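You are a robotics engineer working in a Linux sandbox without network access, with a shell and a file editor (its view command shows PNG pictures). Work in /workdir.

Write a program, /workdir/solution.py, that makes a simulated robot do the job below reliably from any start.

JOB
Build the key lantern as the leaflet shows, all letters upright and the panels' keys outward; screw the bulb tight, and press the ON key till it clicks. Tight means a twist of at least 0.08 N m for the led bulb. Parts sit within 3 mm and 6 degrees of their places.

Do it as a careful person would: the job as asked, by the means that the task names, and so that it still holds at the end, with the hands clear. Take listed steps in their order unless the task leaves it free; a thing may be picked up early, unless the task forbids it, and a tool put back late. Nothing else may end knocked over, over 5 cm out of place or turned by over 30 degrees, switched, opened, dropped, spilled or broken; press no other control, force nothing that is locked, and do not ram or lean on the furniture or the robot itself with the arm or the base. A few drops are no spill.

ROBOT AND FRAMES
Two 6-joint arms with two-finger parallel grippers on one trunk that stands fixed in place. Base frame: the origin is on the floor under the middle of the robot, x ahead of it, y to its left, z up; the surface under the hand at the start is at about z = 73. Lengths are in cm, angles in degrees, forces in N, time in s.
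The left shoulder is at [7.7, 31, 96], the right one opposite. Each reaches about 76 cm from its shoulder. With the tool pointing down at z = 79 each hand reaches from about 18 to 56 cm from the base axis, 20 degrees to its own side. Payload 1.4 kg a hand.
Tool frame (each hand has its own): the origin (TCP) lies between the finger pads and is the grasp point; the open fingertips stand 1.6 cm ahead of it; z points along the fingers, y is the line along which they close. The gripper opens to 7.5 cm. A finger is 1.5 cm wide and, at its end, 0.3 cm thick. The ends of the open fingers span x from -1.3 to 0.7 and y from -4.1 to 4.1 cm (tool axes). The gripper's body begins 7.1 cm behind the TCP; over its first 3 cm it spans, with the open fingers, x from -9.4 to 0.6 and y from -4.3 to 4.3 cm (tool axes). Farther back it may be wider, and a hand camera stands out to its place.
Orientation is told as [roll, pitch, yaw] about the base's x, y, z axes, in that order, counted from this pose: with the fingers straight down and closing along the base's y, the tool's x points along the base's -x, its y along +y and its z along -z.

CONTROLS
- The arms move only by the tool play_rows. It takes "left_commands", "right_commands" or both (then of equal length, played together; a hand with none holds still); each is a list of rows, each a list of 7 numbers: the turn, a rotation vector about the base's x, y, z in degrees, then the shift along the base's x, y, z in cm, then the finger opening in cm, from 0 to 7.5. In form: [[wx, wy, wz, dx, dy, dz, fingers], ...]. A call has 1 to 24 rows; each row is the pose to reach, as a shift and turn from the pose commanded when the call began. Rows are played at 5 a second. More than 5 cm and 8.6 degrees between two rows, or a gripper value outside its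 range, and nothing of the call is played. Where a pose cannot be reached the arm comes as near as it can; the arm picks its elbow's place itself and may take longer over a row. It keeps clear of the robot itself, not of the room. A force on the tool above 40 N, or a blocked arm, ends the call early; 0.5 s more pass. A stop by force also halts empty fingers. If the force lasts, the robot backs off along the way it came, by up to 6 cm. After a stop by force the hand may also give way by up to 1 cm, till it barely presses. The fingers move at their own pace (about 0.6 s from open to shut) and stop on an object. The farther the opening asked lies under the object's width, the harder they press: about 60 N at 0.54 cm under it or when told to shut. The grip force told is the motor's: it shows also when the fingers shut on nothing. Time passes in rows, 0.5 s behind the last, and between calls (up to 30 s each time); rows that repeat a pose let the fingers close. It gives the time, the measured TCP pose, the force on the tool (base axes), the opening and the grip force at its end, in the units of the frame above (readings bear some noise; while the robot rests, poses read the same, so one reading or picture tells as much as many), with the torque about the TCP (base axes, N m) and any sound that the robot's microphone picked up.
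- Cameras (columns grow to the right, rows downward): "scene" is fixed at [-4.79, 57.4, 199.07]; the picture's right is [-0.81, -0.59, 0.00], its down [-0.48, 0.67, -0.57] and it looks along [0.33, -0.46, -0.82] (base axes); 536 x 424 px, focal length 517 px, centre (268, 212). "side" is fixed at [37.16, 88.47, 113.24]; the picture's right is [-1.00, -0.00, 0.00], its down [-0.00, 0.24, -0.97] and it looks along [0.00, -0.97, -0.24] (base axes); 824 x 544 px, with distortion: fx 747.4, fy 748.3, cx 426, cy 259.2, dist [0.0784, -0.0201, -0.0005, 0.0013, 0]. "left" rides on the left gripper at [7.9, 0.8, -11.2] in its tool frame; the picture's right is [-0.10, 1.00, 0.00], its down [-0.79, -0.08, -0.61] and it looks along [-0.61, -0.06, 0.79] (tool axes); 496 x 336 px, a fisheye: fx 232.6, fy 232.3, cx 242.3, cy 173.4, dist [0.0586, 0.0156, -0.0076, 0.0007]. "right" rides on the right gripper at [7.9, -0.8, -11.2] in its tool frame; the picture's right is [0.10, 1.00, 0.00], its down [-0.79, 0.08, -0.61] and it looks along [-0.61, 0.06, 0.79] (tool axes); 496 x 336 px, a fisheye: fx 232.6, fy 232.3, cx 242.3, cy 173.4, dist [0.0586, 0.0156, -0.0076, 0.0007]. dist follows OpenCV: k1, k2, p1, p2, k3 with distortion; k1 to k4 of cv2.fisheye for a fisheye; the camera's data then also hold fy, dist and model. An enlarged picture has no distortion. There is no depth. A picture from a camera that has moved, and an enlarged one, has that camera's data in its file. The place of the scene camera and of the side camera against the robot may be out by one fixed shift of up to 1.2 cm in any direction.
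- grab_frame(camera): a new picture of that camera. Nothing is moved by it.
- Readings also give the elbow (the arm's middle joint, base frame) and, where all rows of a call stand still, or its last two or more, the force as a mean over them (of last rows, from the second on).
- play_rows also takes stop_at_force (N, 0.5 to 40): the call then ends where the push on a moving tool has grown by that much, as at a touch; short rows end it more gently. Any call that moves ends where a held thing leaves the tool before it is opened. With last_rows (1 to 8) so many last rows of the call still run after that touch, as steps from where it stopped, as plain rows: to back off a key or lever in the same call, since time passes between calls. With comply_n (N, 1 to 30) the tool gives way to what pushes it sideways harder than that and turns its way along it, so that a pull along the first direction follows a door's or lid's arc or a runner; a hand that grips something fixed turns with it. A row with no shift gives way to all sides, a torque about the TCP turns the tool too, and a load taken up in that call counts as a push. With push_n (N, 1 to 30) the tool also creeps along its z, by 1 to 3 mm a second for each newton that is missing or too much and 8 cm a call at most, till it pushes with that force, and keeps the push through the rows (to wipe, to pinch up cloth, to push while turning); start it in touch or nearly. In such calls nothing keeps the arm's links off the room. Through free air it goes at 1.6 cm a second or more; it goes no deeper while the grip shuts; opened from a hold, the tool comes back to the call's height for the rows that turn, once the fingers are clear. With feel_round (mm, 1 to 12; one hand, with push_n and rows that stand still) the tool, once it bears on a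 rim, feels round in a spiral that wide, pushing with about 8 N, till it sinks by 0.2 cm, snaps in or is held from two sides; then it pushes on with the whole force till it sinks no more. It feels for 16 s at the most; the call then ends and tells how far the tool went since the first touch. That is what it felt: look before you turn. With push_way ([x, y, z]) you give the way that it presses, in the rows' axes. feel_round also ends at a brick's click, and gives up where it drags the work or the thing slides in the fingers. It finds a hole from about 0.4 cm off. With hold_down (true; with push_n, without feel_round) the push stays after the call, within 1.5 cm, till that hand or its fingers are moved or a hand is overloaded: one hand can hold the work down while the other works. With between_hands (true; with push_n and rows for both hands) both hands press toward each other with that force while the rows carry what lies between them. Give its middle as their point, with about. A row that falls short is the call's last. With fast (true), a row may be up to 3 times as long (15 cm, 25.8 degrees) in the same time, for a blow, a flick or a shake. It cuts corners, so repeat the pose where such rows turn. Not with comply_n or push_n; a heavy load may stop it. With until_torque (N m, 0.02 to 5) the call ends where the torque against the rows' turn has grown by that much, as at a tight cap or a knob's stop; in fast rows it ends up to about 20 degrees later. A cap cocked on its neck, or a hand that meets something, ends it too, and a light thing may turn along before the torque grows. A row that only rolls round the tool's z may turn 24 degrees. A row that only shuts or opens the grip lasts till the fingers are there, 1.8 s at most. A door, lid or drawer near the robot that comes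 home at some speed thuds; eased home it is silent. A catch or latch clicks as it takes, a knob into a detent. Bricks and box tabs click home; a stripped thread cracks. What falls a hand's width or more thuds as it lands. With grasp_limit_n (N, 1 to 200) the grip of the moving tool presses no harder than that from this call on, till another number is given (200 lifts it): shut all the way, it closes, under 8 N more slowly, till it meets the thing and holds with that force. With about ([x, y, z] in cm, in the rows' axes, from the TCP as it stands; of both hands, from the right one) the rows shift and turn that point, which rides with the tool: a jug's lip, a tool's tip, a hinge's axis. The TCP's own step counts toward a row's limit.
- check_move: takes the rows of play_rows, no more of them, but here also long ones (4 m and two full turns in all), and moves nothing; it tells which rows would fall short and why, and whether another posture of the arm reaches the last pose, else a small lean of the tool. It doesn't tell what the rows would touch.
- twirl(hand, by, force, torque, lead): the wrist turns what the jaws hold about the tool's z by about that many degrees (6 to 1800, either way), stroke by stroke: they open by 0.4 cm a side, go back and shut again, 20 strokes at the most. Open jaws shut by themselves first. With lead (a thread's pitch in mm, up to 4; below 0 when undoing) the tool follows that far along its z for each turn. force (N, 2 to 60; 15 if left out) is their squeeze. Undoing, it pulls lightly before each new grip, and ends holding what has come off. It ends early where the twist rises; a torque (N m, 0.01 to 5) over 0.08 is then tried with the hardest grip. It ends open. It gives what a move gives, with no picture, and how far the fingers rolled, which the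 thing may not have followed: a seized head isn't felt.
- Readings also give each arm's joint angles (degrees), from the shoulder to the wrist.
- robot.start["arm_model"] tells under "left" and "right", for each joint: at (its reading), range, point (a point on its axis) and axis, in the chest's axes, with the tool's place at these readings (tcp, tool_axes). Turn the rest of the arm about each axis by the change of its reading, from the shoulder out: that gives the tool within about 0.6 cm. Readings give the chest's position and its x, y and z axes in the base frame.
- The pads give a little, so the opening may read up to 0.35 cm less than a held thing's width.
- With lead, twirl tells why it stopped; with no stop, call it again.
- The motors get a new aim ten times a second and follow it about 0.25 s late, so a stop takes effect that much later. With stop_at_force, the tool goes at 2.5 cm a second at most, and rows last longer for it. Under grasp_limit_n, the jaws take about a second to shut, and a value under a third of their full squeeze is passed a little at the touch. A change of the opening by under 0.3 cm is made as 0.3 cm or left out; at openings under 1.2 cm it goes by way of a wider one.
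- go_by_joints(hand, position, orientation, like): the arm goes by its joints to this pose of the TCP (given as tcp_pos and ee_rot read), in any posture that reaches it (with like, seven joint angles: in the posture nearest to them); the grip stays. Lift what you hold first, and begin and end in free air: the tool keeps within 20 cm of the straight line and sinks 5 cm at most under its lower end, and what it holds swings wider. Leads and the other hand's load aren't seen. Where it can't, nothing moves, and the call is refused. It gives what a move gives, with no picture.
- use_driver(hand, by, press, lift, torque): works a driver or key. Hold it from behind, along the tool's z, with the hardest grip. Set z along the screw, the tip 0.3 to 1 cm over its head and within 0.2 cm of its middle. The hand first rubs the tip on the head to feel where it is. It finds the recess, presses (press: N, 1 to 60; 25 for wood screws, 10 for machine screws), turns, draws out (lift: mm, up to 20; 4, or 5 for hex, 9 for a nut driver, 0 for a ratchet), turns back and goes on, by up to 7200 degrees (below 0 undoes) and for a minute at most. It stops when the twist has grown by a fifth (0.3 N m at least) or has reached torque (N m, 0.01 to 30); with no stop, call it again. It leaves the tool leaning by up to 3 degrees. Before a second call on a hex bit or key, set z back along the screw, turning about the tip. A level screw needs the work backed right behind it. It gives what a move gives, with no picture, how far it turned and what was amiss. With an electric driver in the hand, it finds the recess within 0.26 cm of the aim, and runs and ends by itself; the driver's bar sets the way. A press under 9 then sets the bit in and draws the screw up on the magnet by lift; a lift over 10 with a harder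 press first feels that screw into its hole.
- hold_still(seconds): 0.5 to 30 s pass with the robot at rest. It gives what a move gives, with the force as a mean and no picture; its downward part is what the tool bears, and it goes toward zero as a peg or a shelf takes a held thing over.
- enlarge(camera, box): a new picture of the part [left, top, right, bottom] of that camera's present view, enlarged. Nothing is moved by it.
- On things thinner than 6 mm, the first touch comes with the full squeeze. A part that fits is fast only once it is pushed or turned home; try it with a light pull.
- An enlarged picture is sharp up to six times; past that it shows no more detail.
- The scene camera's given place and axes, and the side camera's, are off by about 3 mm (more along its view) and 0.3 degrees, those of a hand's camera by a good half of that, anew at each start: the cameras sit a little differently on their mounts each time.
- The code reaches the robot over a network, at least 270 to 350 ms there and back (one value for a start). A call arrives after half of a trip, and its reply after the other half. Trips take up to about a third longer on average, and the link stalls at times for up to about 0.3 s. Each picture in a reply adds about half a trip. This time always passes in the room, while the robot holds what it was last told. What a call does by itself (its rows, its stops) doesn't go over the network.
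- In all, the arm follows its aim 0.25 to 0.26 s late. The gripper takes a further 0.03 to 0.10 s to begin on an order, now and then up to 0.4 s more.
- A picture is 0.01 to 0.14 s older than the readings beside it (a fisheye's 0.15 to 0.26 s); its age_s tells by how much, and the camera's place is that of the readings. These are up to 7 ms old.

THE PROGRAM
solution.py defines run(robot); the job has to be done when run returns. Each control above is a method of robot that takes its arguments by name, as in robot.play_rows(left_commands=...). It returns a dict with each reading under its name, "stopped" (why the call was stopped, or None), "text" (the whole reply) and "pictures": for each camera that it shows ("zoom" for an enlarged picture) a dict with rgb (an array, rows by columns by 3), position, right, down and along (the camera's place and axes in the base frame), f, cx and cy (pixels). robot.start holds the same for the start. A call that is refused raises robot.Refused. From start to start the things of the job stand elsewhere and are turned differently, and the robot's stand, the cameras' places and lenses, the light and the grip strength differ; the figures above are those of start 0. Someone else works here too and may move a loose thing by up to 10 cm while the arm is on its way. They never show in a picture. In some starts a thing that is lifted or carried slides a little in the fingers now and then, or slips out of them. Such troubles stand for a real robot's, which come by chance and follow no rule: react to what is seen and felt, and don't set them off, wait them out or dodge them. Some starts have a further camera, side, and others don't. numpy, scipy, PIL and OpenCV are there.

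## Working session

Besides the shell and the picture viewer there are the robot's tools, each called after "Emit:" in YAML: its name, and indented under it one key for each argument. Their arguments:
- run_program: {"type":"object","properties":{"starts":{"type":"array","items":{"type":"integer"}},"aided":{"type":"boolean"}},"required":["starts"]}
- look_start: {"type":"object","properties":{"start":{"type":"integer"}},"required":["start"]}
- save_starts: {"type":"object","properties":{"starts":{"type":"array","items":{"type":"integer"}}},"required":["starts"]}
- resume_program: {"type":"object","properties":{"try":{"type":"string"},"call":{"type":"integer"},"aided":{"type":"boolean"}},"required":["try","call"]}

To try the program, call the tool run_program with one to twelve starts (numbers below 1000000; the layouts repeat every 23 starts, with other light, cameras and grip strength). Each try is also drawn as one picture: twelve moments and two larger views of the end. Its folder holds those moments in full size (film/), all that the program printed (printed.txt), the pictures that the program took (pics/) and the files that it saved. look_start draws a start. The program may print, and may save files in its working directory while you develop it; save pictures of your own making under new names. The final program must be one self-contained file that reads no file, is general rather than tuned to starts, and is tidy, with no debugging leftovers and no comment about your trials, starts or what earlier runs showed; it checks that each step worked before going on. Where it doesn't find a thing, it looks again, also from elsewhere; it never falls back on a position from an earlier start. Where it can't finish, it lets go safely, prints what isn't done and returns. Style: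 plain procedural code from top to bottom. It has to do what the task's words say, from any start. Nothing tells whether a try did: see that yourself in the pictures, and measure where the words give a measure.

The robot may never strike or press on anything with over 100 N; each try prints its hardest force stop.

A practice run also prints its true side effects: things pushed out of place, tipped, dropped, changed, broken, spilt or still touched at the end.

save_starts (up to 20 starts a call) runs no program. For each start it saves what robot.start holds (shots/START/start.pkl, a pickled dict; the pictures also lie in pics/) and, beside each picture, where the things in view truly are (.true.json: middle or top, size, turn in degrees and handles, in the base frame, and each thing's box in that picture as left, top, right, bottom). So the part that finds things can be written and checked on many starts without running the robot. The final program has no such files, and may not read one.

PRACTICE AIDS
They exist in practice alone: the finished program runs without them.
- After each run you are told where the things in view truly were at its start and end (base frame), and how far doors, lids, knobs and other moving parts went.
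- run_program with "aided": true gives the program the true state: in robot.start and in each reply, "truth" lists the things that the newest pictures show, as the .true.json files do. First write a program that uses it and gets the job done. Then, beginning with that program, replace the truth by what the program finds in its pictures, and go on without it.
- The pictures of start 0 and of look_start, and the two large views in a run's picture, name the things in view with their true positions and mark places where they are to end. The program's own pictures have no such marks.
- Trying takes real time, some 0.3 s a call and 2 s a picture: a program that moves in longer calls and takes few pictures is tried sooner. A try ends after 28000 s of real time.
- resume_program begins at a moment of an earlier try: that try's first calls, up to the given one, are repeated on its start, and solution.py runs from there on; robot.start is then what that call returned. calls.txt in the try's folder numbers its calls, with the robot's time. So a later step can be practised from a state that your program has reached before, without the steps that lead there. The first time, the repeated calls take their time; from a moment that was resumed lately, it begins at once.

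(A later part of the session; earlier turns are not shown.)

```bash
cd /workdir && cat src/30_kinematics.py src/40_belief.py src/50_motion.py
```

```text
# ---------------------------------------------------------------- the arms' build (the right mirrors the left)

LOWEST = np.array([-148, -88, 2, -88, 2, -118.0])
HIGHEST = np.array([173, 118, 175, 88, 178, 118.0])
UPPER_ARM, FOREARM, WRIST, TOOL = 26.4, (24.5, 6.0), 7.4, np.array([4.4, 0, 16.63])
SHOULDER = np.array([6, 30, 96.0])
STIFFNESS = np.array([80, 80, 80, 10, 10, 10.0])  # N m per radian
MIRROR = {"left": np.eye(4), "right": np.diag([1.0, -1, 1, 1])}


def links(hand, joints):
    """The poses of upper arm, forearm, wrist and tool."""
    q = np.moveaxis(np.asarray(joints, float), -1, 0)
    upper = shift(*SHOULDER) @ turn(z=-q[0]) @ shift(2) @ turn(y=q[1])
    fore = upper @ shift(z=UPPER_ARM) @ turn(y=q[2] - 90)
    wrist = fore @ shift(FOREARM[0], 0, FOREARM[1]) @ turn(y=q[3] - 90)
    tool = wrist @ shift(z=-WRIST) @ turn(x=q[4] - 90) @ turn(z=q[5]) @ DOWN @ shift(*TOOL)
    return [MIRROR[hand] @ link @ MIRROR[hand] for link in (upper, fore, wrist, tool)]


def forward(hand, joints):
    return links(hand, joints)[-1]


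def backward(hand, poses):
    """The joint angles for tool poses, and the room left before the arm is stretched (about in degrees)."""
    poses = MIRROR[hand] @ poses @ MIRROR[hand]
    axes = poses[..., :3, :3]
    x, y, z = np.moveaxis(poses[..., :3, 3] - axes @ TOOL - SHOULDER, -1, 0)
    heading = np.arctan2(y, x)
    cos, sin = np.cos(heading)[..., None], np.sin(heading)[..., None]
    ahead, aside = cos * axes[..., 0, :] + sin * axes[..., 1, :], cos * axes[..., 1, :] - sin * axes[..., 0, :]
    pitch = np.arctan2(-ahead[..., 2], -axes[..., 2, 2])
    out, up = np.hypot(x, y) - 2 + WRIST * np.sin(pitch), z + WRIST * np.cos(pitch)
    reach, fore = np.hypot(out, up), np.hypot(*FOREARM)
    bend = np.arccos(np.clip((reach ** 2 - UPPER_ARM ** 2 - fore ** 2) / (2 * UPPER_ARM * fore), -1, 1))
    shoulder = np.arctan2(out, up) - np.arctan2(fore * np.sin(bend), UPPER_ARM + fore * np.cos(bend))
    elbow = bend + np.arctan2(FOREARM[1], FOREARM[0])
    joints = [-heading, shoulder, elbow, pitch + np.pi - shoulder - elbow, np.arccos(np.clip(-aside[..., 2], -1, 1)),
              np.arctan2(-aside[..., 0], aside[..., 1])]
    return np.degrees(np.stack(joints, -1)), 6 * (UPPER_ARM + fore - reach)


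def jacobian(hand, joints):
    """The tool's twist in the base frame, about the base's origin, per degree of each joint."""
    poses = forward(hand, joints + np.r_[np.zeros((1, 6)), 0.001 * np.eye(6)])
    steps = poses[1:] @ inverse(poses[0])
    return np.c_[np.radians(turn_of(steps)), steps[:, :3, 3]].T / 0.001


def gravity(joints):
    """How the arm's weight loads each joint, roughly."""
    upper, fore, wrist = np.sin(np.radians(np.cumsum(joints[..., 1:4], -1) - (0, 13.8, 0))).T
    loads = np.zeros(np.shape(joints))
    loads[..., 3] = 0.15 * wrist * np.sin(np.radians(joints[..., 4]))
    loads[..., 2] = loads[..., 3] + 0.45 * fore
    loads[..., 1] = loads[..., 2] + 0.8 * upper
    return loads


# Balls that fill the arm, as (x, y, z, radius) in the frame of their link.
FINGER_BALLS = np.array([(x, radius, z, radius) for z, radius, row in (
    (1.42, 0.18, (-0.28, 0.1, 0.48)), (0.8, 0.28, (-0.85, -0.25, 0.38)), (0, 0.38, (-1.5, -0.6, 0.28)),
    (-1, 0.6, (-2.3, -1.1, 0.05)), (-2.2, 0.87, (-3.3, -1.8, -0.2)), (-3.6, 1.15, (-5.5, -3, -0.5)),
    (-5, 1.35, (-8.2, -5.7, -3.2, -0.7))) for x in row])
LINK_BALLS = [np.array(balls, float) for balls in (
    [(0, 0, z, 5) for z in (12, 19, 26)],
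    [(x, 0, 6, 4.5) for x in (4, 10, 16)] + [(21, 0, 3, 4.5)],
    [(0, 0, 0, 4.5), (0, 0, -7.4, 4), (4.5, 0, -7.4, 3.4), (7, 0, -7.4, 3.4), (0, 0, -4, 4)],
    [(x, y, -6.6, 1.35) for x in (-8.2, -5.7, -3.2, -0.7) for y in (-3.1, -1, 1, 3.1)]
    + [(-4.4, 0, -10, 3.3), (-4.4, 0, -13, 3.3), (-8.3, 0, -9, 1.8), (9, 0, -12.5, 2.6)]
    + [(x, 0, -12.3, 1.1) for x in (0, 2, 4, 6)])]


def arm_balls(hand, joints, opening):
    fingers = [(FINGER_BALLS + (0, opening / 2, 0, 0)) * (1, side, 1, 1) for side in (-1, 1)]
    groups = LINK_BALLS[:3] + [np.concatenate(LINK_BALLS[3:] + fingers)]
    centres = [carry(link, balls[:, :3]) for link, balls in zip(links(hand, joints), groups)]
    return np.concatenate(centres, -2), np.concatenate(groups)[:, 3]


# ---------------------------------------------------------------- what the robot believes
# Each node has a pose on its parent (None is the room, and a hand's name its tool). The filter's state holds
# a twist for each node and, for each arm, the errors of its joints: offset, sag under weight and slack.

CAMERAS = {hand: f"{hand} camera" for hand in HANDS}
SLOTS = {hand: slice(18 * i, 18 * i + 18) for i, hand in enumerate(HANDS)}
SLOTS.update({name: slice(36 + 6 * i, 42 + 6 * i) for i, name in enumerate([*CAMERAS.values(), *SHAPES])})
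SIZE = 36 + 6 * (len(SLOTS) - 2)
SLACK = np.array([0.1, 0.08, 0.08, 0.1, 0.12, 0.12])
BACKLASH = np.array([0.15, 0.06, 0.05, 0.06, 0.11, 0.08])

world = SimpleNamespace(robot=None, poses={}, parents={}, errors={}, covariance=None, arms={}, placed={}, notes={})


def joint_error(hand, joints):
    """What the true joint angles have over their readings, backlash aside."""
    offset, sag, slack = world.errors[hand]
    return offset + sag * gravity(joints) + slack


def joints_now(hand):
    arm = world.arms[hand]
    return arm.read + joint_error(hand, arm.read) - arm.side * BACKLASH


def where(name):
    """The pose of a node or a tool in the base frame."""
    if name is None:
        return np.eye(4)
    if name in HANDS:
        return forward(name, joints_now(name))
    return where(world.parents[name]) @ world.poses[name]


def sensitivity(name):
    """How the filter's state moves a node, as a twist in the base frame."""
    if name is not None and name not in HANDS:
        matrix = sensitivity(world.parents[name])
        matrix[:, SLOTS[name]] = adjoint(where(name))
        return matrix
    matrix = np.zeros((6, SIZE))
    if name in HANDS:
        moves = jacobian(name, joints_now(name))
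        matrix[:, SLOTS[name]] = np.c_[moves, moves * gravity(world.arms[name].read), moves]
    return matrix


def relative_sensitivity(name, other):
    """How the filter's state moves a node against another, as a twist in the node's own frame."""
    return adjoint(inverse(where(name))) @ (sensitivity(name) - sensitivity(other))


def correct(change):
    for hand in HANDS:
        world.errors[hand] = world.errors[hand] + change[SLOTS[hand]].reshape(3, 6)
    for name in world.poses:
        world.poses[name] = world.poses[name] @ twisted(change[SLOTS[name]])


def loosen(name, angle, length, frame=None):
    """Adds doubt to a node's pose, about the axes of a frame (by default the base's axes at the node)."""
    pose = where(name)
    to_own = adjoint(inverse(pose) @ (shift(*pose[:3, 3]) if frame is None else frame))
    spread = np.r_[np.radians(angle) * np.ones(3), length * np.ones(3)]
    world.covariance[SLOTS[name], SLOTS[name]] += to_own * spread ** 2 @ to_own.T


def assume(name, parent, pose, angle, length, frame=None):
    """Starts a node afresh at a pose on its parent."""
    world.parents[name], world.poses[name] = parent, pose
    world.covariance[SLOTS[name], :] = world.covariance[:, SLOTS[name]] = 0
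    loosen(name, angle, length, frame)


def hand_over(name, parent):
    """Gives a node another parent and leaves it where it is."""
    change = np.eye(SIZE)
    change[SLOTS[name]] = relative_sensitivity(name, parent)
    world.covariance = change @ world.covariance @ change.T
    world.poses[name], world.parents[name] = inverse(where(parent)) @ where(name), parent


def forget(name):
    world.poses.pop(name, None)
    world.parents.pop(name, None)


def children(name):
    return [child for child in world.poses if world.parents[child] == name and child in SHAPES]


def things():
    return [name for name in SHAPES if name in world.poses]


def snapshot():
    return dict(world.poses), dict(world.parents), dict(world.errors), world.covariance.copy()


def restore(saved):
    world.poses, world.parents, world.errors, world.covariance = (item.copy() for item in saved)


def renew_slack(hand, travel):
    """A joint that has travelled takes up its slack anew."""
    kept = np.exp(-travel / 6)
    world.errors[hand] = world.errors[hand] * [np.ones(6), np.ones(6), kept]
    scale, index = np.ones(SIZE), np.arange(SIZE)[SLOTS[hand]][12:]
    scale[index] = kept
    world.covariance *= np.outer(scale, scale)
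    world.covariance[index, index] += (1 - kept ** 2) * SLACK ** 2


# ---------------------------------------------------------------- keeping clear

ROOM = [(shift(), (60, 0, TABLE - 10, 45, 100, 10, 0)), (shift(), (-2, 0, 45, 15, 45, 46, 0))]


def load_of(hand):
    """The things that move with a hand."""
    held = children(hand)
    return held + [child for name in held for child in children(name)]


def obstacles(hand, skip=()):
    """All that an arm must not hit, as frames and bounds: the room, the things and the other arm."""
    items = ROOM + world.notes.get("leaflet", [])
    for name in things():
        if name not in skip and name not in load_of(hand):
            items += [(where(name), bounds) for bounds in SHAPES[name]["bounds"]]
    other = HANDS[hand == "left"]
    centres, radii = arm_balls(other, joints_now(other), world.arms[other].width)
    items += [(shift(), (*centre, 0, 0, radius + 3, radius + 3)) for centre, radius in zip(centres, radii) if radius > 1.3]
    frames, bounds = (np.array(column, float) for column in zip(*items))
    return inverse(frames @ shift(*bounds[:, :3].T)), bounds[:, 3:]


def gaps(points, frame, size):
    """How far points lie outside one bound."""
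    over = np.abs(points @ frame[:3, :3].T + frame[:3, 3]) - size[:3]
    x, y, z = np.moveaxis(over, -1, 0)
    flat = np.hypot(np.maximum(x, 0), np.maximum(y, 0)) + np.minimum(np.maximum(x, y), 0) - size[3]
    return np.hypot(np.maximum(flat, 0), np.maximum(z, 0)) + np.minimum(np.maximum(flat, z), 0)


def clearance(centres, radii, scene, enough=4.0):
    """The least gap between balls (last axis but one) and a scene, up to a gap that is enough."""
    least = np.full(centres.shape[:-1], enough)
    reach = np.broadcast_to(radii, least.shape)
    for frame, size in zip(*scene):
        middle, extent = -frame[:3, 3] @ frame[:3, :3], size[:3] + (size[3], size[3], 0)
        near = (np.abs(centres - middle) < extent @ np.abs(frame[:3, :3]) + enough + radii[:, None]).all(-1)
        if near.any():
            least[near] = np.minimum(least[near], gaps(centres[near], frame, size) - reach[near])
    return least.min(-1)


def skin(name):
    """Points on a thing's bounds, in its own frame."""
    points = []
    for x, y, z, a, b, c, radius in SHAPES[name]["bounds"]:
        for level in np.linspace(z - c, z + c, 2 + int(c)):
            points.append(circle(radius, level, x, y, 8) if radius else around(oblong(2 * a, 2 * b, level, x, y), 1 + int(max(a, b))))
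    return np.concatenate(points)


def room_for(hand, joints, scene, opening, load=None):
    """The clearance of an arm in each posture, with a load given as points in the tool's frame."""
    centres, radii = arm_balls(hand, joints, opening)
    if load is not None:
        centres = np.concatenate([centres, carry(forward(hand, joints), load)], -2)
        radii = np.r_[radii, np.zeros(len(load))]
    return clearance(centres, radii, scene)


def reach(hand, poses):
    """The true joint angles for tool poses, and their margin to the arm's limits."""
    joints, stretch = backward(hand, poses)
    read = joints - world.errors[hand][0]
    return joints, np.minimum(np.minimum(read - LOWEST, HIGHEST - read).min(-1), stretch)


# ---------------------------------------------------------------- moving the arms

FRICTION = np.array([0.38, 1.2, 0.85, 0.85, 0.72, 0.75])


def read_pose(reply, hand):
    axes = Rotation.from_euler("xyz", reply[f"{hand}_ee_rot"], degrees=True).as_matrix()
    pose = shift(*reply[f"{hand}_tcp_pos"])
    pose[:3, :3] = axes
    return pose @ DOWN


def read_joints(reply, hand):
    return (backward(hand, read_pose(reply, hand))[0] + np.delete(reply[f"{hand}_joint angles"], 2)) / 2


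def take_readings(reply):
    for hand, arm in world.arms.items():
        joints = read_joints(reply, hand)
        renew_slack(hand, np.maximum(np.abs(joints - arm.read) - 0.1, 0))
        arm.read, arm.width = joints, reply[f"{hand}_gripper_width"]
    world.notes["reply"] = reply
    return reply["stopped"]


def take_charge(hand):
    """Makes the commanded pose known again, by commanding the pose that the arm is in."""
    arm = world.arms[hand]
    arm.aim = np.clip(arm.read, LOWEST + 1, HIGHEST - 1)
    pose = forward(hand, arm.aim)
    angles = Rotation.from_matrix((pose @ DOWN)[:3, :3]).as_euler("xyz", degrees=True)
    try:
        take_readings(world.robot.go_by_joints(hand=hand, position=pose[:3, 3].tolist(), orientation=angles.tolist()))
    except world.robot.Refused:
        pass


def play(hand, aims, opening=None, **options):
    """Commands joint angles, one set a row. Returns why the arm stopped early, if it did."""
    arm = world.arms[hand]
    arm.opening = arm.opening if opening is None else float(np.clip(opening, 0, 7.5))
    path = [arm.aim]
    for aim in np.clip(aims, LOWEST + 0.5, HIGHEST - 0.5):
        a, b = forward(hand, [path[-1], aim])
        parts = 1 + int(max(norm(b[:3, 3] - a[:3, 3]) / 4.8, norm(turn_of(b @ inverse(a))) / 8.3))
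        path += list(np.linspace(path[-1], aim, parts + 1)[1:])
    for first in range(1, len(path), 24):
        start, poses = forward(hand, arm.aim), forward(hand, path[first:first + 24])
        rows = np.c_[turn_of(poses @ inverse(start)), poses[:, :3, 3] - start[:3, 3], np.full(len(poses), arm.opening)]
        stopped = take_readings(world.robot.play_rows(**{f"{hand}_commands": rows.tolist()}, **options))
        arm.aim = path[first:first + 24][-1]
        if stopped:
            take_charge(hand)
            return stopped
    return None


def aims_for(hand, path):
    """The commands that take the true joints along a path: ahead of it by each moving joint's friction."""
    arm = world.arms[hand]
    path = np.asarray(path, float)
    aims, push, last = [], np.zeros(6), joints_now(hand)
    for joints in path:
        moving = np.abs(joints - last) > 0.12
        push, last = np.where(moving, np.sign(joints - last), push), np.where(moving, joints, last)
        arm.side = np.where(push == 0, arm.side, push)
        lag = np.where(push > 0, arm.lag[0], np.where(push < 0, arm.lag[1], arm.lag.mean(0)))
        aims.append(joints - joint_error(hand, joints) + arm.side * BACKLASH + lag)
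    return np.array(aims)


def drive(hand, path, opening=None, learn=False):
    """Moves along a path of true joint angles in free air. Slow moves teach the joints' friction."""
    arm = world.arms[hand]
    before = arm.read
    stopped = play(hand, aims_for(hand, path), opening)
    if stopped:
        raise Trouble(f"the {hand} arm was stopped: {stopped}")
    for joint in np.flatnonzero(learn & (np.abs(arm.read - before) > 0.7)):
        way = int(arm.side[joint] < 0)
        lag = np.clip(arm.side[joint] * (arm.aim - arm.read)[joint], 0.3 * FRICTION[joint], 2 * FRICTION[joint])
        arm.lag[way, joint] += 0.3 * (arm.side[joint] * lag - arm.lag[way, joint])


def spaced(hand, corners, length, angle):
    """Postures along a way through corner postures, with steps no longer than given."""
    path = []
    for start, end in zip(corners, corners[1:]):
        poses = forward(hand, np.linspace(start, end, 7))
        far = norm(np.diff(poses[:, :3, 3], axis=0), axis=1).max() / length
        turned = norm(turn_of(poses[1:] @ inverse(poses[:-1])), axis=1).max() / angle
        path += list(np.linspace(start, end, 2 + int(6 * max(far, turned)))[1:])


def raised(hand, joints, count=120):
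    """A posture, and random postures above and behind it."""
    pose, heading = forward(hand, joints), turn(z=(1 if hand == "right" else -1) * joints[0])
    up, back, pitch = (random.uniform(0, 1, (count, 3)) * random.uniform(0, 1, (count, 1)) * (24, 16, 40)).T
    poses = shift(*pose[:3, 3]) @ heading @ shift(-back, 0, up) @ turn(y=-pitch) @ inverse(heading) @ shift(*-pose[:3, 3]) @ pose
    found, margin = reach(hand, poses)
    return np.r_[[joints], found[margin > 2]]


def travel(hand, goal, opening=None):
    """Takes an arm and its load to a posture by a way that keeps clear of everything."""
    arm, start, scene = world.arms[hand], joints_now(hand), obstacles(hand)
    load = [carry(inverse(where(hand)) @ where(name), skin(name)) for name in load_of(hand)]
    load = np.concatenate(load) if load else None
    width = arm.width if opening is None else max(arm.width, opening)
    firsts, lasts = raised(hand, start), raised(hand, goal)
    ways = [(start, start, goal, goal)]
    ways += [(start, firsts[random.integers(len(firsts))], lasts[random.integers(len(lasts))], goal) for _ in range(250)]
    ways.sort(key=lambda way: np.abs(np.diff(way, axis=0) * (1, 1, 1, 0.7, 0.7, 0.5)).max(1).sum())
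    ends = room_for(hand, np.array([start, goal]), scene, width, load)
    best = (-np.inf, None)
    for way in ways[:20] + ways[20::4]:
        way = [corner for corner, before in zip(way, (None,) + way) if before is None or (corner != before).any()]
        path = spaced(hand, way, 1.5, 5)
        steps = np.arange(1, len(path) + 1)
        wanted = np.minimum(np.minimum(ends[0] + 0.3 * steps - 0.4, ends[1] + 0.3 * steps[::-1] - 0.4), 3)
        spare = (room_for(hand, path, scene, width, load) - wanted).min()
        best = max(best, (spare, way), key=lambda item: item[0])
        if spare >= 0:
            break
    if best[0] < -2:
        raise Trouble(f"no clear way for the {hand} arm")
    legs = [spaced(hand, leg, 4.2, 7.3) for leg in zip(best[1], best[1][1:])]
    drive(hand, np.concatenate([np.r_[leg, leg[-1:]] for leg in legs]), opening)


def straight(hand, pose, step=1.0, opening=None):
    """Moves the tool to a pose in a straight line."""
    now = where(hand)
    count = 2 + int(max(norm(pose[:3, 3] - now[:3, 3]) / step, norm(turn_of(pose @ inverse(now))) / (3 * step)))
    shares = np.arange(1, count + 1) / count
    path, margin = reach(hand, between(now, pose, 1 - (1 - shares) ** 1.4))
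    if margin.min() < 0:
        raise Trouble(f"the {hand} arm cannot reach")
    drive(hand, path, opening, learn=step <= 1)


def settle(hand, pose, tolerance=0.2):
    """Goes straight to a pose, and on until the readings agree."""
    for _ in range(3):
        straight(hand, pose)
        if norm(where(hand)[:3, 3] - pose[:3, 3]) < tolerance:
            break


def fingers(hand, opening, force=200):
    """Moves the fingers alone, with the arm relaxed. Returns their opening."""
    arm = world.arms[hand]
    play(hand, [arm.read + arm.lag.mean(0)] * 4, opening, grasp_limit_n=force)
    return arm.width


def camera_pose(picture):
    pose = shift(*picture["position"])
    pose[:3, :3] = Rotation.from_matrix(np.array([picture[key] for key in ("right", "down", "along")]).T).as_matrix()
    return pose


def wake_up(robot):
    world.robot, world.covariance = robot, np.zeros((SIZE, SIZE))
    for hand in HANDS:
        joints, lens = read_joints(robot.start, hand), robot.start["pictures"][hand]
        mount = inverse(forward(hand, joints)) @ camera_pose(lens)
        world.arms[hand] = SimpleNamespace(read=joints, aim=joints, side=np.zeros(6), lag=np.array([FRICTION, -FRICTION]),
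                                           opening=7.5, width=7.5, mount=mount, lens=lens)
        world.errors[hand] = np.zeros((3, 6))
        spread = np.r_[1.0, 1.2, 1.5, 2.2, 2.2, 2.2, np.full(6, 1.0), SLACK]
        world.covariance[SLOTS[hand], SLOTS[hand]] = np.diag(spread ** 2)
        assume(CAMERAS[hand], hand, mount, 0.25, 0.16)
    for hand in HANDS:
        take_charge(hand)
```

```bash
cd /workdir && cat src/60_vision.py dev/lib.py dev/v.py solution.py dev/mont.py dev/feas.py
```

```text
# ---------------------------------------------------------------- matching edges

def project(lens, points):
    """Pixels for points in the camera's frame."""
    flat = points[..., :2] / np.maximum(points[..., 2:], 0.1)
    if lens.get("model") == "fisheye":
        radius = norm(points[..., :2], axis=-1, keepdims=True) + 1e-9
        angle = np.arctan2(radius, points[..., 2:])
        flat = points[..., :2] / radius * angle * np.polyval([*lens["dist"][::-1], 1], angle ** 2)
    return flat * (lens["f"], lens.get("fy", lens["f"])) + (lens["cx"], lens["cy"])


def photograph(hand, target=None, radius=None):
    """A picture from a hand's camera: all of its view, or a ball round a target enlarged."""
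    arm = world.arms[hand]
    if target is None:
        picture = world.robot.grab_frame(camera=hand)["pictures"][hand]
    else:
        point, size = carry(inverse(where(CAMERAS[hand])), [target])[0], np.array(arm.lens["rgb"].shape[1::-1])
        half = np.clip(arm.lens["f"] * np.arctan(radius / norm(point)), 42, 130)
        middle = np.clip(project(arm.lens, point), half, size - half)
        picture = world.robot.enlarge(camera=hand, box=np.r_[middle - half, middle + half].tolist())["pictures"]["zoom"]
    seen = backward(hand, camera_pose(picture) @ inverse(arm.mount))[0]
    arm.read = np.where(np.abs(seen - arm.read) < 0.15, (seen + arm.read) / 2, seen)
    image = cv2.GaussianBlur(8 * np.sqrt(picture["rgb"].astype(np.float32) + 4), (0, 0), 1.0)
    return {**picture, "hand": hand, "image": image, "maps": {}}


def outlines(form, eye):
    """The sharp edges of a shape, with the outlines that its round parts show to an eye."""
    lines = list(form["lines"])
    for x, y, r0, z0, r1, z1 in form["cones"]:
        away = eye[:2] - (x, y)
        cosine = (r0 + (r1 - r0) / (z1 - z0) * (eye[2] - z0)) / max(norm(away), 1e-6)
        for side in (-1, 1) * bool(abs(cosine) < 1):
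            angle = np.arctan2(away[1], away[0]) + side * np.arccos(cosine)
            lines.append([(x + r * np.cos(angle), y + r * np.sin(angle), z) for r, z in ((r0, z0), (r1, z1))])
    for radius in form["balls"]:
        share = (radius / norm(eye)) ** 2
        axes = np.linalg.svd(eye[None])[2]
        lines += wires(share * eye + circle(radius * np.sqrt(1 - share), 0) @ axes[[1, 2, 0]])["lines"]
    return np.array(lines)


def hidden(points, eye, hulls):
    """Which points lie behind or in any of some convex hulls."""
    planes, starts = np.concatenate(hulls), np.cumsum([0] + [len(planes) for planes in hulls[:-1]])
    height = planes[:, :3] @ points.T + planes[:, 3:] + 0.03
    slope = planes[:, :3] @ (eye - points).T
    share = -height / np.where(np.abs(slope) < 1e-9, 1e-9, slope)
    enters = np.maximum.reduceat(np.where(slope < 0, share, 0), starts)
    leaves = np.minimum.reduceat(np.where(slope >= 0, share, 1), starts)
    return (np.maximum(enters, 0) < np.minimum(leaves, 1)).any(0)


def in_sight(hand, points, tool=None, skip=()):
    """Which points are hidden from a hand's camera by no thing and not by the hand, were the tool at a pose."""
    tool = where(hand) if tool is None else tool
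    eye, clear = (tool @ world.poses[CAMERAS[hand]])[:3, 3], np.ones(len(points), bool)
    blockers = [(tool, hand_hulls(world.arms[hand].width), 20)]
    blockers += [(tool @ inverse(where(hand)) @ where(name) if name in load_of(hand) else where(name),
                  SHAPES[name]["hulls"], 20 if "board" in name else 13) for name in things() if name not in skip]
    for pose, hulls, size in blockers:
        back = inverse(pose)
        near = clear & (norm(np.cross(unit(points - eye), pose[:3, 3] - eye), axis=1) < size)
        if near.any():
            clear[near] = ~hidden(carry(back, points[near]), carry(back, [eye])[0], hulls)
    return clear


def in_camera(view, name):
    return inverse(where(CAMERAS[view["hand"]])) @ where(name)


def edge_samples(view, name):
    """Points along the visible edges of a thing: their places, directions and the length each stands for."""
    pose = in_camera(view, name)
    lines = outlines(SHAPES[name], inverse(pose)[:3, 3])
    ends = project(view, carry(pose, lines.reshape(-1, 3))).reshape(-1, 2, 2)
    pixels = norm(ends[:, 1] - ends[:, 0], axis=1)
    counts = np.clip(np.ceil(pixels / 8), 1, 150).astype(int) * (pixels > 2)
    index = np.repeat(np.arange(len(lines)), counts)
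    shares = (np.arange(len(index)) - np.repeat(np.cumsum(counts) - counts, counts) + 0.5) / counts[index]
    spans = (lines[:, 1] - lines[:, 0])[index]
    points = lines[index, 0] + shares[:, None] * spans
    seen = carry(pose, points)
    at = project(view, seen)
    keep = (seen[:, 2] > 3) & (at > 4).all(1) & (at < np.array(view["rgb"].shape[1::-1]) - 4).all(1)
    keep[keep] = in_sight(view["hand"], carry(where(name), points[keep]))
    return points[keep], unit(spans[keep]), (norm(spans, axis=1) / counts[index])[keep]


def imaged(view, pose, points, directions):
    """Where edge points show, their edges' normals, and how the pixels move with the thing's twist."""
    seen = carry(pose, points)
    at = project(view, seen)
    slopes = np.stack([project(view, seen + 0.001 * axis) - at for axis in pose[:3, :3].T], -1) / 0.001
    along = unit(np.einsum("nij,nj->ni", slopes, directions))
    return at, along[:, ::-1] * (1, -1), np.concatenate([np.cross(points[:, None], slopes), slopes], -1)


def nearest_edges(view, at, normals, span):
    """How far along each normal the likeliest edge lies, and how sure it is."""
    steps, profile = np.arange(-span - 2, span + 3), 0
    for side in (-1.5, 0, 1.5):
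        grid = ((at + side * normals[:, ::-1] * (1, -1))[:, None] + steps[:, None] * normals[:, None] - 0.5).astype(np.float32)
        profile = profile + cv2.remap(view["image"], grid, None, cv2.INTER_LINEAR, borderMode=cv2.BORDER_REPLICATE) / 3
    slope = norm(profile[:, 2:] - profile[:, :-2], axis=2) / 2
    before, here, after = slope[:, :-2], slope[:, 1:-1], slope[:, 2:]
    merit = ((here > before) & (here >= after)) * np.minimum(here, 4) * np.exp(-2 * (steps[2:-2] / span) ** 2)
    best = np.arange(len(at)), merit.argmax(1)
    a, b, c = before[best], here[best], after[best]
    offset = steps[2:-2][best[1]] + np.clip((a - c) / np.minimum(2 * (a - 2 * b + c), -1e-6), -0.5, 0.5)
    return offset, np.clip((b - 0.8) / 1.7, 0, 1) * (merit[best] > 0)


def edge_maps(view, radius):
    """For eight directions, how much of an edge of that direction lies within a radius of each pixel."""
    maps = view["maps"]
    if 0 not in maps:
        x, y = (cv2.Sobel(view["image"], cv2.CV_32F, *order) / 8 for order in ((1, 0), (0, 1)))
        xx, xy, yy = (cv2.GaussianBlur((a * b).sum(2), (0, 0), 1.0) for a, b in ((x, x), (x, y), (y, y)))
        maps[0] = []
        for angle in np.arange(8) * np.pi / 8:
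            across = np.maximum(np.cos(angle) ** 2 * xx + np.sin(2 * angle) * xy + np.sin(angle) ** 2 * yy, 0)
            strength = np.sqrt(across) - 1.3 * np.sqrt(np.maximum(xx + yy - across, 0))
            maps[0].append(np.clip((strength - 0.6) / 2.5, 0, 1).astype(np.float32))
    if radius not in maps:
        box = np.ones((radius + 1, radius + 1), np.uint8)
        maps[radius] = np.array([cv2.blur(cv2.dilate(item, box), box.shape) for item in maps[0]])
    return maps[radius]


def hunt(view, at, normals, motion, covariance):
    """Searches the poses that a covariance allows, from coarse to fine, for the twist that fits edges best."""
    root = np.linalg.cholesky(covariance + 1e-10 * np.eye(6))
    some = random.permutation(len(at))[:300]
    at, moves = at[some], motion[some].reshape(-1, 6) @ root
    _, gains, axes = np.linalg.svd(moves / np.sqrt(len(at)), full_matrices=False)
    if gains[0] < 1.2:
        return np.zeros(6)
    bins = np.round(np.arctan2(normals[some, 1], normals[some, 0]) * 8 / np.pi).astype(int) % 8
    moves, (height, width) = (axes @ moves.T).astype(np.float32), view["image"].shape[:2]
    radius = next((r for r in (2, 4, 8, 16) if np.prod(np.maximum(3 * gains / r, 1)) < 2000), 32)
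    elite, spread = np.zeros((1, 6)), np.full(6, 1.3)
    for radius in [r for r in (32, 16, 8, 4, 2) if r <= radius] + [2]:
        count = 3000 if len(elite) == 1 else 1200
        trials = np.r_[elite, elite[random.integers(len(elite), size=count)] + random.normal(size=(count, 6)) * spread]
        x, y = np.moveaxis((at.astype(np.float32) + (trials.astype(np.float32) @ moves).reshape(len(trials), -1, 2)).astype(np.int32), -1, 0)
        fit = edge_maps(view, radius).ravel()[(bins * height + np.clip(y, 0, height - 1)) * width + np.clip(x, 0, width - 1)]
        elite = trials[np.argsort(0.003 * (trials ** 2).sum(1) - fit.mean(1))[:16]]
        spread = np.minimum(0.45 * radius / gains, 0.6)
    return root @ axes.T @ elite[0]


def match(view, names):
    """Fits things that move together to a picture and updates the filter. Returns the share of edges found."""
    camera, prior = CAMERAS[view["hand"]], world.covariance
    samples = {name: edge_samples(view, name) for name in names}
    if sum(len(points) for points, _, _ in samples.values()) < 15:
        return 0.0
    leader = relative_sensitivity(names[0], camera)
    doubt = leader @ prior @ leader.T
    moves = [(carry(link, points), directions @ link[:3, :3].T) for name, (points, directions, _) in samples.items()
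             for link in [inverse(where(names[0])) @ where(name)]]
    twist = hunt(view, *imaged(view, in_camera(view, names[0]), *map(np.concatenate, zip(*moves))), doubt)
    moved = prior @ leader.T @ np.linalg.solve(doubt + 1e-10 * np.eye(6), twist)
    correct(moved)
    for step, span in enumerate((7, 5, 4, 3, 3)):
        if step in (0, 2):
            samples = {name: edge_samples(view, name) for name in names}
        rows, information, pull, found = [], [], [], []
        for name, (points, directions, lengths) in samples.items():
            if len(points):
                at, normals, motion = imaged(view, in_camera(view, name), points, directions)
                slopes = np.einsum("ni,nij->nj", normals, motion)
                offset, sure = nearest_edges(view, at, normals, span)
                noise = 0.35 ** 2 + 0.018 ** 2 * (slopes[:, 3:] ** 2).sum(1)
                weights = sure * lengths / 1.5 / noise / (1 + offset ** 2 / (noise + (span / 4) ** 2))
                floor = np.eye(6) + (slopes.T * weights @ slopes) * np.r_[np.full(3, 0.001), np.full(3, 0.01)] ** 2
                information.append(np.linalg.solve(floor, slopes.T * weights @ slopes))
                pull.append(np.linalg.solve(floor, slopes.T @ (weights * offset)))
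                rows.append(relative_sensitivity(name, camera))
                found.append(sure * np.exp(-offset ** 2 / (2 * noise + 1.5)))
        if not rows:
            return 0.0
        weighted = np.concatenate([item @ row for item, row in zip(information, rows)])
        gain = prior @ np.concatenate(rows).T
        gain = gain @ np.linalg.inv(np.eye(len(weighted)) + weighted @ gain)
        change = gain @ (np.concatenate(pull) + weighted @ moved) - moved
        correct(change)
        moved = moved + change
    posterior = prior - gain @ weighted @ prior
    world.covariance = (posterior + posterior.T) / 2
    return float(np.concatenate(found).mean())


def confirm(view, names, least=0.4):
    """Matches things and keeps the result only if enough of their edges are there."""
    saved = snapshot()
    quality = match(view, names)
    if quality < least:
        restore(saved)
    return quality >= least


def go_and_view(hand, target, distance, towards=(0, 0, 1), points=None, skip=(), scatter=0.45):
    """Takes a hand's camera to where it sees a target, or most of some points, from about a direction."""
    count, towards, now = 5000, unit(np.array(towards, float)), joints_now(hand)
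    out = unit(towards + random.normal(size=(count, 3)) * scatter)
    aside = unit(np.cross(out, random.normal(size=(count, 3))))
    rays = shift(*(target + out * distance * random.uniform(0.9, 1.2, (count, 1))).T)
    rays[:, :3, :3] = np.stack([np.cross(out, aside), aside, -out], -1)
    tools = rays @ turn(y=random.uniform(12, 19, count)) @ turn(x=random.uniform(-12, 12, count))
    tools = tools @ shift(*-world.poses[CAMERAS[hand]][:3, 3])
    joints, margin = reach(hand, tools)
    costs = np.degrees(np.arccos(out @ towards)) + 0.25 * np.abs(joints - now).max(1)
    order = np.flatnonzero(margin > 5)
    order = order[np.argsort(costs[order])[:150]]
    order = order[room_for(hand, joints[order], obstacles(hand), 7.5) > 3][:25] if len(order) else order
    if not len(order):
        raise Trouble(f"the {hand} camera finds no place to look from")
    points = np.array([target]) if points is None else points
    best = min(order, key=lambda index: costs[index] - 80 * in_sight(hand, points, tools[index], skip).mean())
    travel(hand, joints[best])

"""Loads the program's parts into this module, with drawing helpers for development."""
import glob as _glob, os, sys, time, pickle, json
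from PIL import Image
for _f in sorted(_glob.glob(os.environ.get('SRC','/workdir/src')+'/*.py')): exec(compile(open(_f).read(),_f,'exec'),globals())
np.set_printoptions(precision=2,suppress=True,linewidth=220)
def overlay(view,names=None,k=1.5):
    im=cv2.resize(view['rgb'],None,fx=k,fy=k,interpolation=cv2.INTER_CUBIC)
    for n in names or things():
        P,D,_=edge_samples(view,n)
        if not len(P): continue
        at,no,_=imaged(view,in_camera(view,n),P,D); off,sure=nearest_edges(view,at,no,3)
        for u,nn,o,s in zip(at,no,off,sure):
            t=nn[::-1]*(1,-1)*1.5
            cv2.line(im,tuple(int(v) for v in ((u-t)*k-.5)*16),tuple(int(v) for v in ((u+t)*k-.5)*16),(0,255,0) if s>.4 and abs(o)<1.5 else (0,80,255),1,cv2.LINE_AA,4)
    return im
def sheet(ims,cols=3,path='/workdir/m.png',labels=None):
    h=max(m.shape[0] for m in ims); w=max(m.shape[1] for m in ims); W=np.zeros((h*((len(ims)+cols-1)//cols),w*min(cols,len(ims)),3),np.uint8)
    for i,m in enumerate(ims):
        W[i//cols*h:i//cols*h+m.shape[0],i%cols*w:i%cols*w+m.shape[1]]=m
        if labels: cv2.putText(W,str(labels[i]),(i%cols*w+3,i//cols*h+14),0,.5,(0,255,255),1,cv2.LINE_AA)
    Image.fromarray(W).save(path)
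def remake(v):
    return {**v,'image':cv2.GaussianBlur(8*np.sqrt(v['rgb'].astype(np.float32)+4),(0,0),1.0),'maps':{}}
def slim(v): return {k:x for k,x in v.items() if k not in('image','maps','colours')}
def state():
    import copy
    arms={h:{k:(v if k!='lens' else {**v,'rgb':np.broadcast_to(np.uint8(0),v['rgb'].shape[:2]+(0,))}) for k,v in vars(a).items()} for h,a in world.arms.items()}
    return copy.deepcopy((snapshot(),arms,world.placed,{k:v for k,v in world.notes.items() if k!='reply'}))
def set_state(s):
    import copy
    s=copy.deepcopy(s); restore(s[0]); world.arms={h:SimpleNamespace(**a) for h,a in s[1].items()}; world.placed=s[2]; world.notes=s[3]
TRUE={'plinth':'plinth','post board':'post board','panel board':'panel board','keycap':'keycap','bulb':'bulb','tube':'tube','frame':'frame','roof':'roof'}
def layout_truth(s):
    th=[]
    for s2 in (s%23,s%23+23):
        for f in _glob.glob(f'/workdir/shots/{s2}/pics/*.true.json'):
            for t in json.load(open(f))['things']:
                if not any(u['name']==t['name'] and norm(np.subtract(u['centre'],t['centre']))<2 for u in th): th.append(t)
    return th
MID={'plinth':(0,-1.6,-.5),'post board':(0,0,.6),'panel board':(0,0,1.0),'keycap':(0,0,.68),'frame':(0,0,.6),'roof':(0,0,.85),'tube':(0,0,0),'bulb':(0,0,-1.1),'post':(0,0,5.15),'panel':(0,-.5,5.5)}
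def mid(n): return carry(where(n),[MID.get(n) or MID[n.split()[0]]])[0]
def true_pose(n,t): return shift(*t['centre'])@turn(z=t['yaw'])@shift(*-np.array(MID.get(n) or MID[n.split()[0]]))
from lib import *
L=pickle.load(open(f'/workdir/runs/{sys.argv[1]}/log.pkl','rb')); ims=[];lab=[]
for i in map(int,sys.argv[4:]) if len(sys.argv)>4 else range(len(L)):
    n,v,s=L[i][:3]; set_state(s); ims.append(overlay(remake(v),k=float(sys.argv[3]))); lab.append(f'{i} {n}')
sheet(ims,int(sys.argv[2]),labels=lab)
import sys,os; sys.path.insert(0,'/workdir/dev')
import lib
from lib import *
def run(robot):
    lib.SLACK[:]=.5
    wake_up(robot); log=[]; s=int(os.getcwd().split('start')[-1]); th=layout_truth(s)
    g=lambda n:[t for t in th if TRUE[n] in t['name']]
    for n in TRUE:
        if g(n) and g(n)[0]['tilt']<1: assume(n,None,true_pose(n,g(n)[0]),(.1,.1,.4) if n!='tube' else .3,(.05,.05,.03))
    for i,(n,a) in enumerate(zip(POSTS,(180,90,180,270))): assume(n,'post board',shift(-8.4+5.6*i,8.73,2.05)@turn(z=a),.5,.08)
    for n,y in zip(PANELS,PANEL_ROWS): assume(n,'panel board',shift(-5,y)@turn(x=2),.6,.1)
    def go(h,r,az,pitch,z,spin=0,lean=0):
        T=shift(6,30,z)@turn(z=az)@shift(r)@turn(y=-pitch)@turn(x=lean)@turn(z=spin)@DOWN; T=MIRROR[h]@T@MIRROR[h]
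        q,m=reach(h,T); assert m>0,(r,az,m); travel(h,q)
    def shot(h,n,c,rad,names):
        v=photograph(h,c,rad); t=time.time(); a=snapshot(); q=match(v,names) if names else 0
        if q<.35: restore(a)
        log.append((n,slim(v),state(),c,q))
    h,other=('right','left') if s<23 else ('left','right')
    go(other,24,55,12,100)
    R={'plinth':(13,28),'frame':(9,24),'roof':(7,22),'keycap':(3,20),'post 2':(8,24),'post 4':(8,24),'panel 1':(8,24),'panel 3':(8,24),'tube':(6,24),'panel board':(16,34)}
    for k in range(44):
        n=(['plinth','plinth','frame','roof','post 2','keycap','plinth','post 4'] if h=='right' else ['plinth','plinth','panel 1','tube','panel board','panel 3'])
        n=n[k%len(n)]; d=np.r_[random.normal(size=2)*.7-(.4,0),1]
        try: go_and_view(h,mid(n),R[n][1]*random.uniform(.85,1.2),d,skip=[n],scatter=.25)
        except Trouble as e: print(e); continue
        play(h,[world.arms[h].aim]*2)
        shot(h,n,mid(n),R[n][0],[n]+children(n))
    print(np.array([l[4] for l in log]))
    pickle.dump(log,open('log.pkl','wb'))
import sys
from PIL import Image, ImageDraw
def mont(files,out,cols=3,scale=1.0):
    ims=[Image.open(f).convert('RGB') for f in files]
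    ims=[m.resize((int(m.width*scale),int(m.height*scale)),Image.LANCZOS) for m in ims]
    w=max(m.width for m in ims); h=max(m.height for m in ims)
    W=Image.new('RGB',(w*min(cols,len(ims)),h*((len(ims)+cols-1)//cols)))
    for i,m in enumerate(ims):
        W.paste(m,(i%cols*w,i//cols*h)); ImageDraw.Draw(W).text((i%cols*w+3,i//cols*h+3),files[i].split('/')[-1][:-4],fill=(0,255,255))
    W.save(out)
if __name__=='__main__':
    mont(sys.argv[3:],'/workdir/m.png',int(sys.argv[1]),float(sys.argv[2]))
from kin import *
import json,glob
def truth(s):
    th={}
    for s2 in (s,s+23):
      for f in glob.glob(f'/workdir/shots/{s2}/pics/*.true.json'):
        for t in json.load(open(f))['things']:
            if not any(u['name']==t['name'] and np.linalg.norm(np.subtract(u['centre'],t['centre']))<2 for u in th.values()): th[len(th)]=t
    return list(th.values())
def ikv(h,T):
    if h=='right': T=MIR@T@MIR
    R=T[...,:3,:3]; w=T[...,:3,3]-R@[4.4,0,16.63]-[6,30,96]
    az=np.arctan2(w[...,1],w[...,0]); c,s=np.cos(az)[...,None],np.sin(az)[...,None]
    M=np.stack([c*R[...,0,:]+s*R[...,1,:],c*R[...,1,:]-s*R[...,0,:],R[...,2,:]],-2)*[-1,1,-1]
    a=np.arctan2(M[...,0,2],M[...,2,2]); b=-np.arcsin(np.clip(M[...,1,2],-1,1)); cc=np.arctan2(M[...,1,0],M[...,1,1])
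    r=np.hypot(w[...,0],w[...,1])-2+7.4*np.sin(a); z=w[...,2]+7.4*np.cos(a); d=np.hypot(r,z)
    e=np.arccos(np.clip((d*d-26.4**2-FL**2)/(2*26.4*FL),-1,1))
    q2=np.arctan2(r,z)-np.arctan2(FL*np.sin(e),26.4+FL*np.cos(e)); q4=e+np.radians(FA)
    q=np.degrees(np.stack([-az,q2,q4,a+np.pi-q2-q4,b+np.pi/2,cc],-1))
    m=np.minimum(np.minimum(q-LO,HI-q).min(-1),(26.4+FL-d)*4)
    return q,m
def P(t,z=None): 
    c=np.array(t['centre'],float)
    if z is not None: c[2]=z
    return pose(rv([0,0,t['yaw']]),c)
def up(T,z): return pose(None,[0,0,z])@T
def margin(h,Ts): return np.min([ikv(h,T)[1] for T in Ts],0)
if __name__=='__main__':
  for s in range(23):
    th=truth(s); g=lambda n:[t for t in th if n in t['name']]
    L=P(g('plinth')[0],76.2)@pose(None,[0,1.6,0])
    tl=np.arange(-35,66,5); spec=[(sp,a,x) for sp in (0,180) for a in tl for x in (-2,0,2)]
    G=np.array([pose(None,[x,0,10])@tool([0,0,0],a,sp) for sp,a,x in spec])
    line=''
    for k in range(4):
        Tg=L@pose(rv([0,0,90*k]))@pose(None,[0,-5,0]); best=[]
        for t in sorted(g('cream' if k%2==0 else 'red key p'),key=lambda t:t['centre'][0]):
            A=P(t,73.9); m=np.minimum(margin('left',[A@G,up(A,4)@G]),margin('left',[Tg@G,up(Tg,12.8)@G])); i=m.argmax()
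            best.append('%3.0f@%3d'%(m[i],spec[i][1]))
        line+=' '.join(best)+' |'
    G=np.array([tool([0,0,9.7],a,sp) for sp in (0,90,180,270) for a in tl]); M=np.zeros((4,4))
    for i,t in enumerate(g('corner post')):
        for k in range(4):
            Tg=L@pose(rv([0,0,90*k]))@pose(None,[5,5,0]); A=P(t,76)
            M[i,k]=np.minimum(margin('right',[A@G,up(A,3)@G]),margin('right',[Tg@G,up(Tg,3)@G])).max()
    import itertools
    pm=max(min(M[i,p[i]] for i in range(4)) for p in itertools.permutations(range(4)))
    print('%2d'%s,L[:2,3].round(),'%4d'%g('plinth')[0]['yaw'],line,'posts %.0f'%pm)
```

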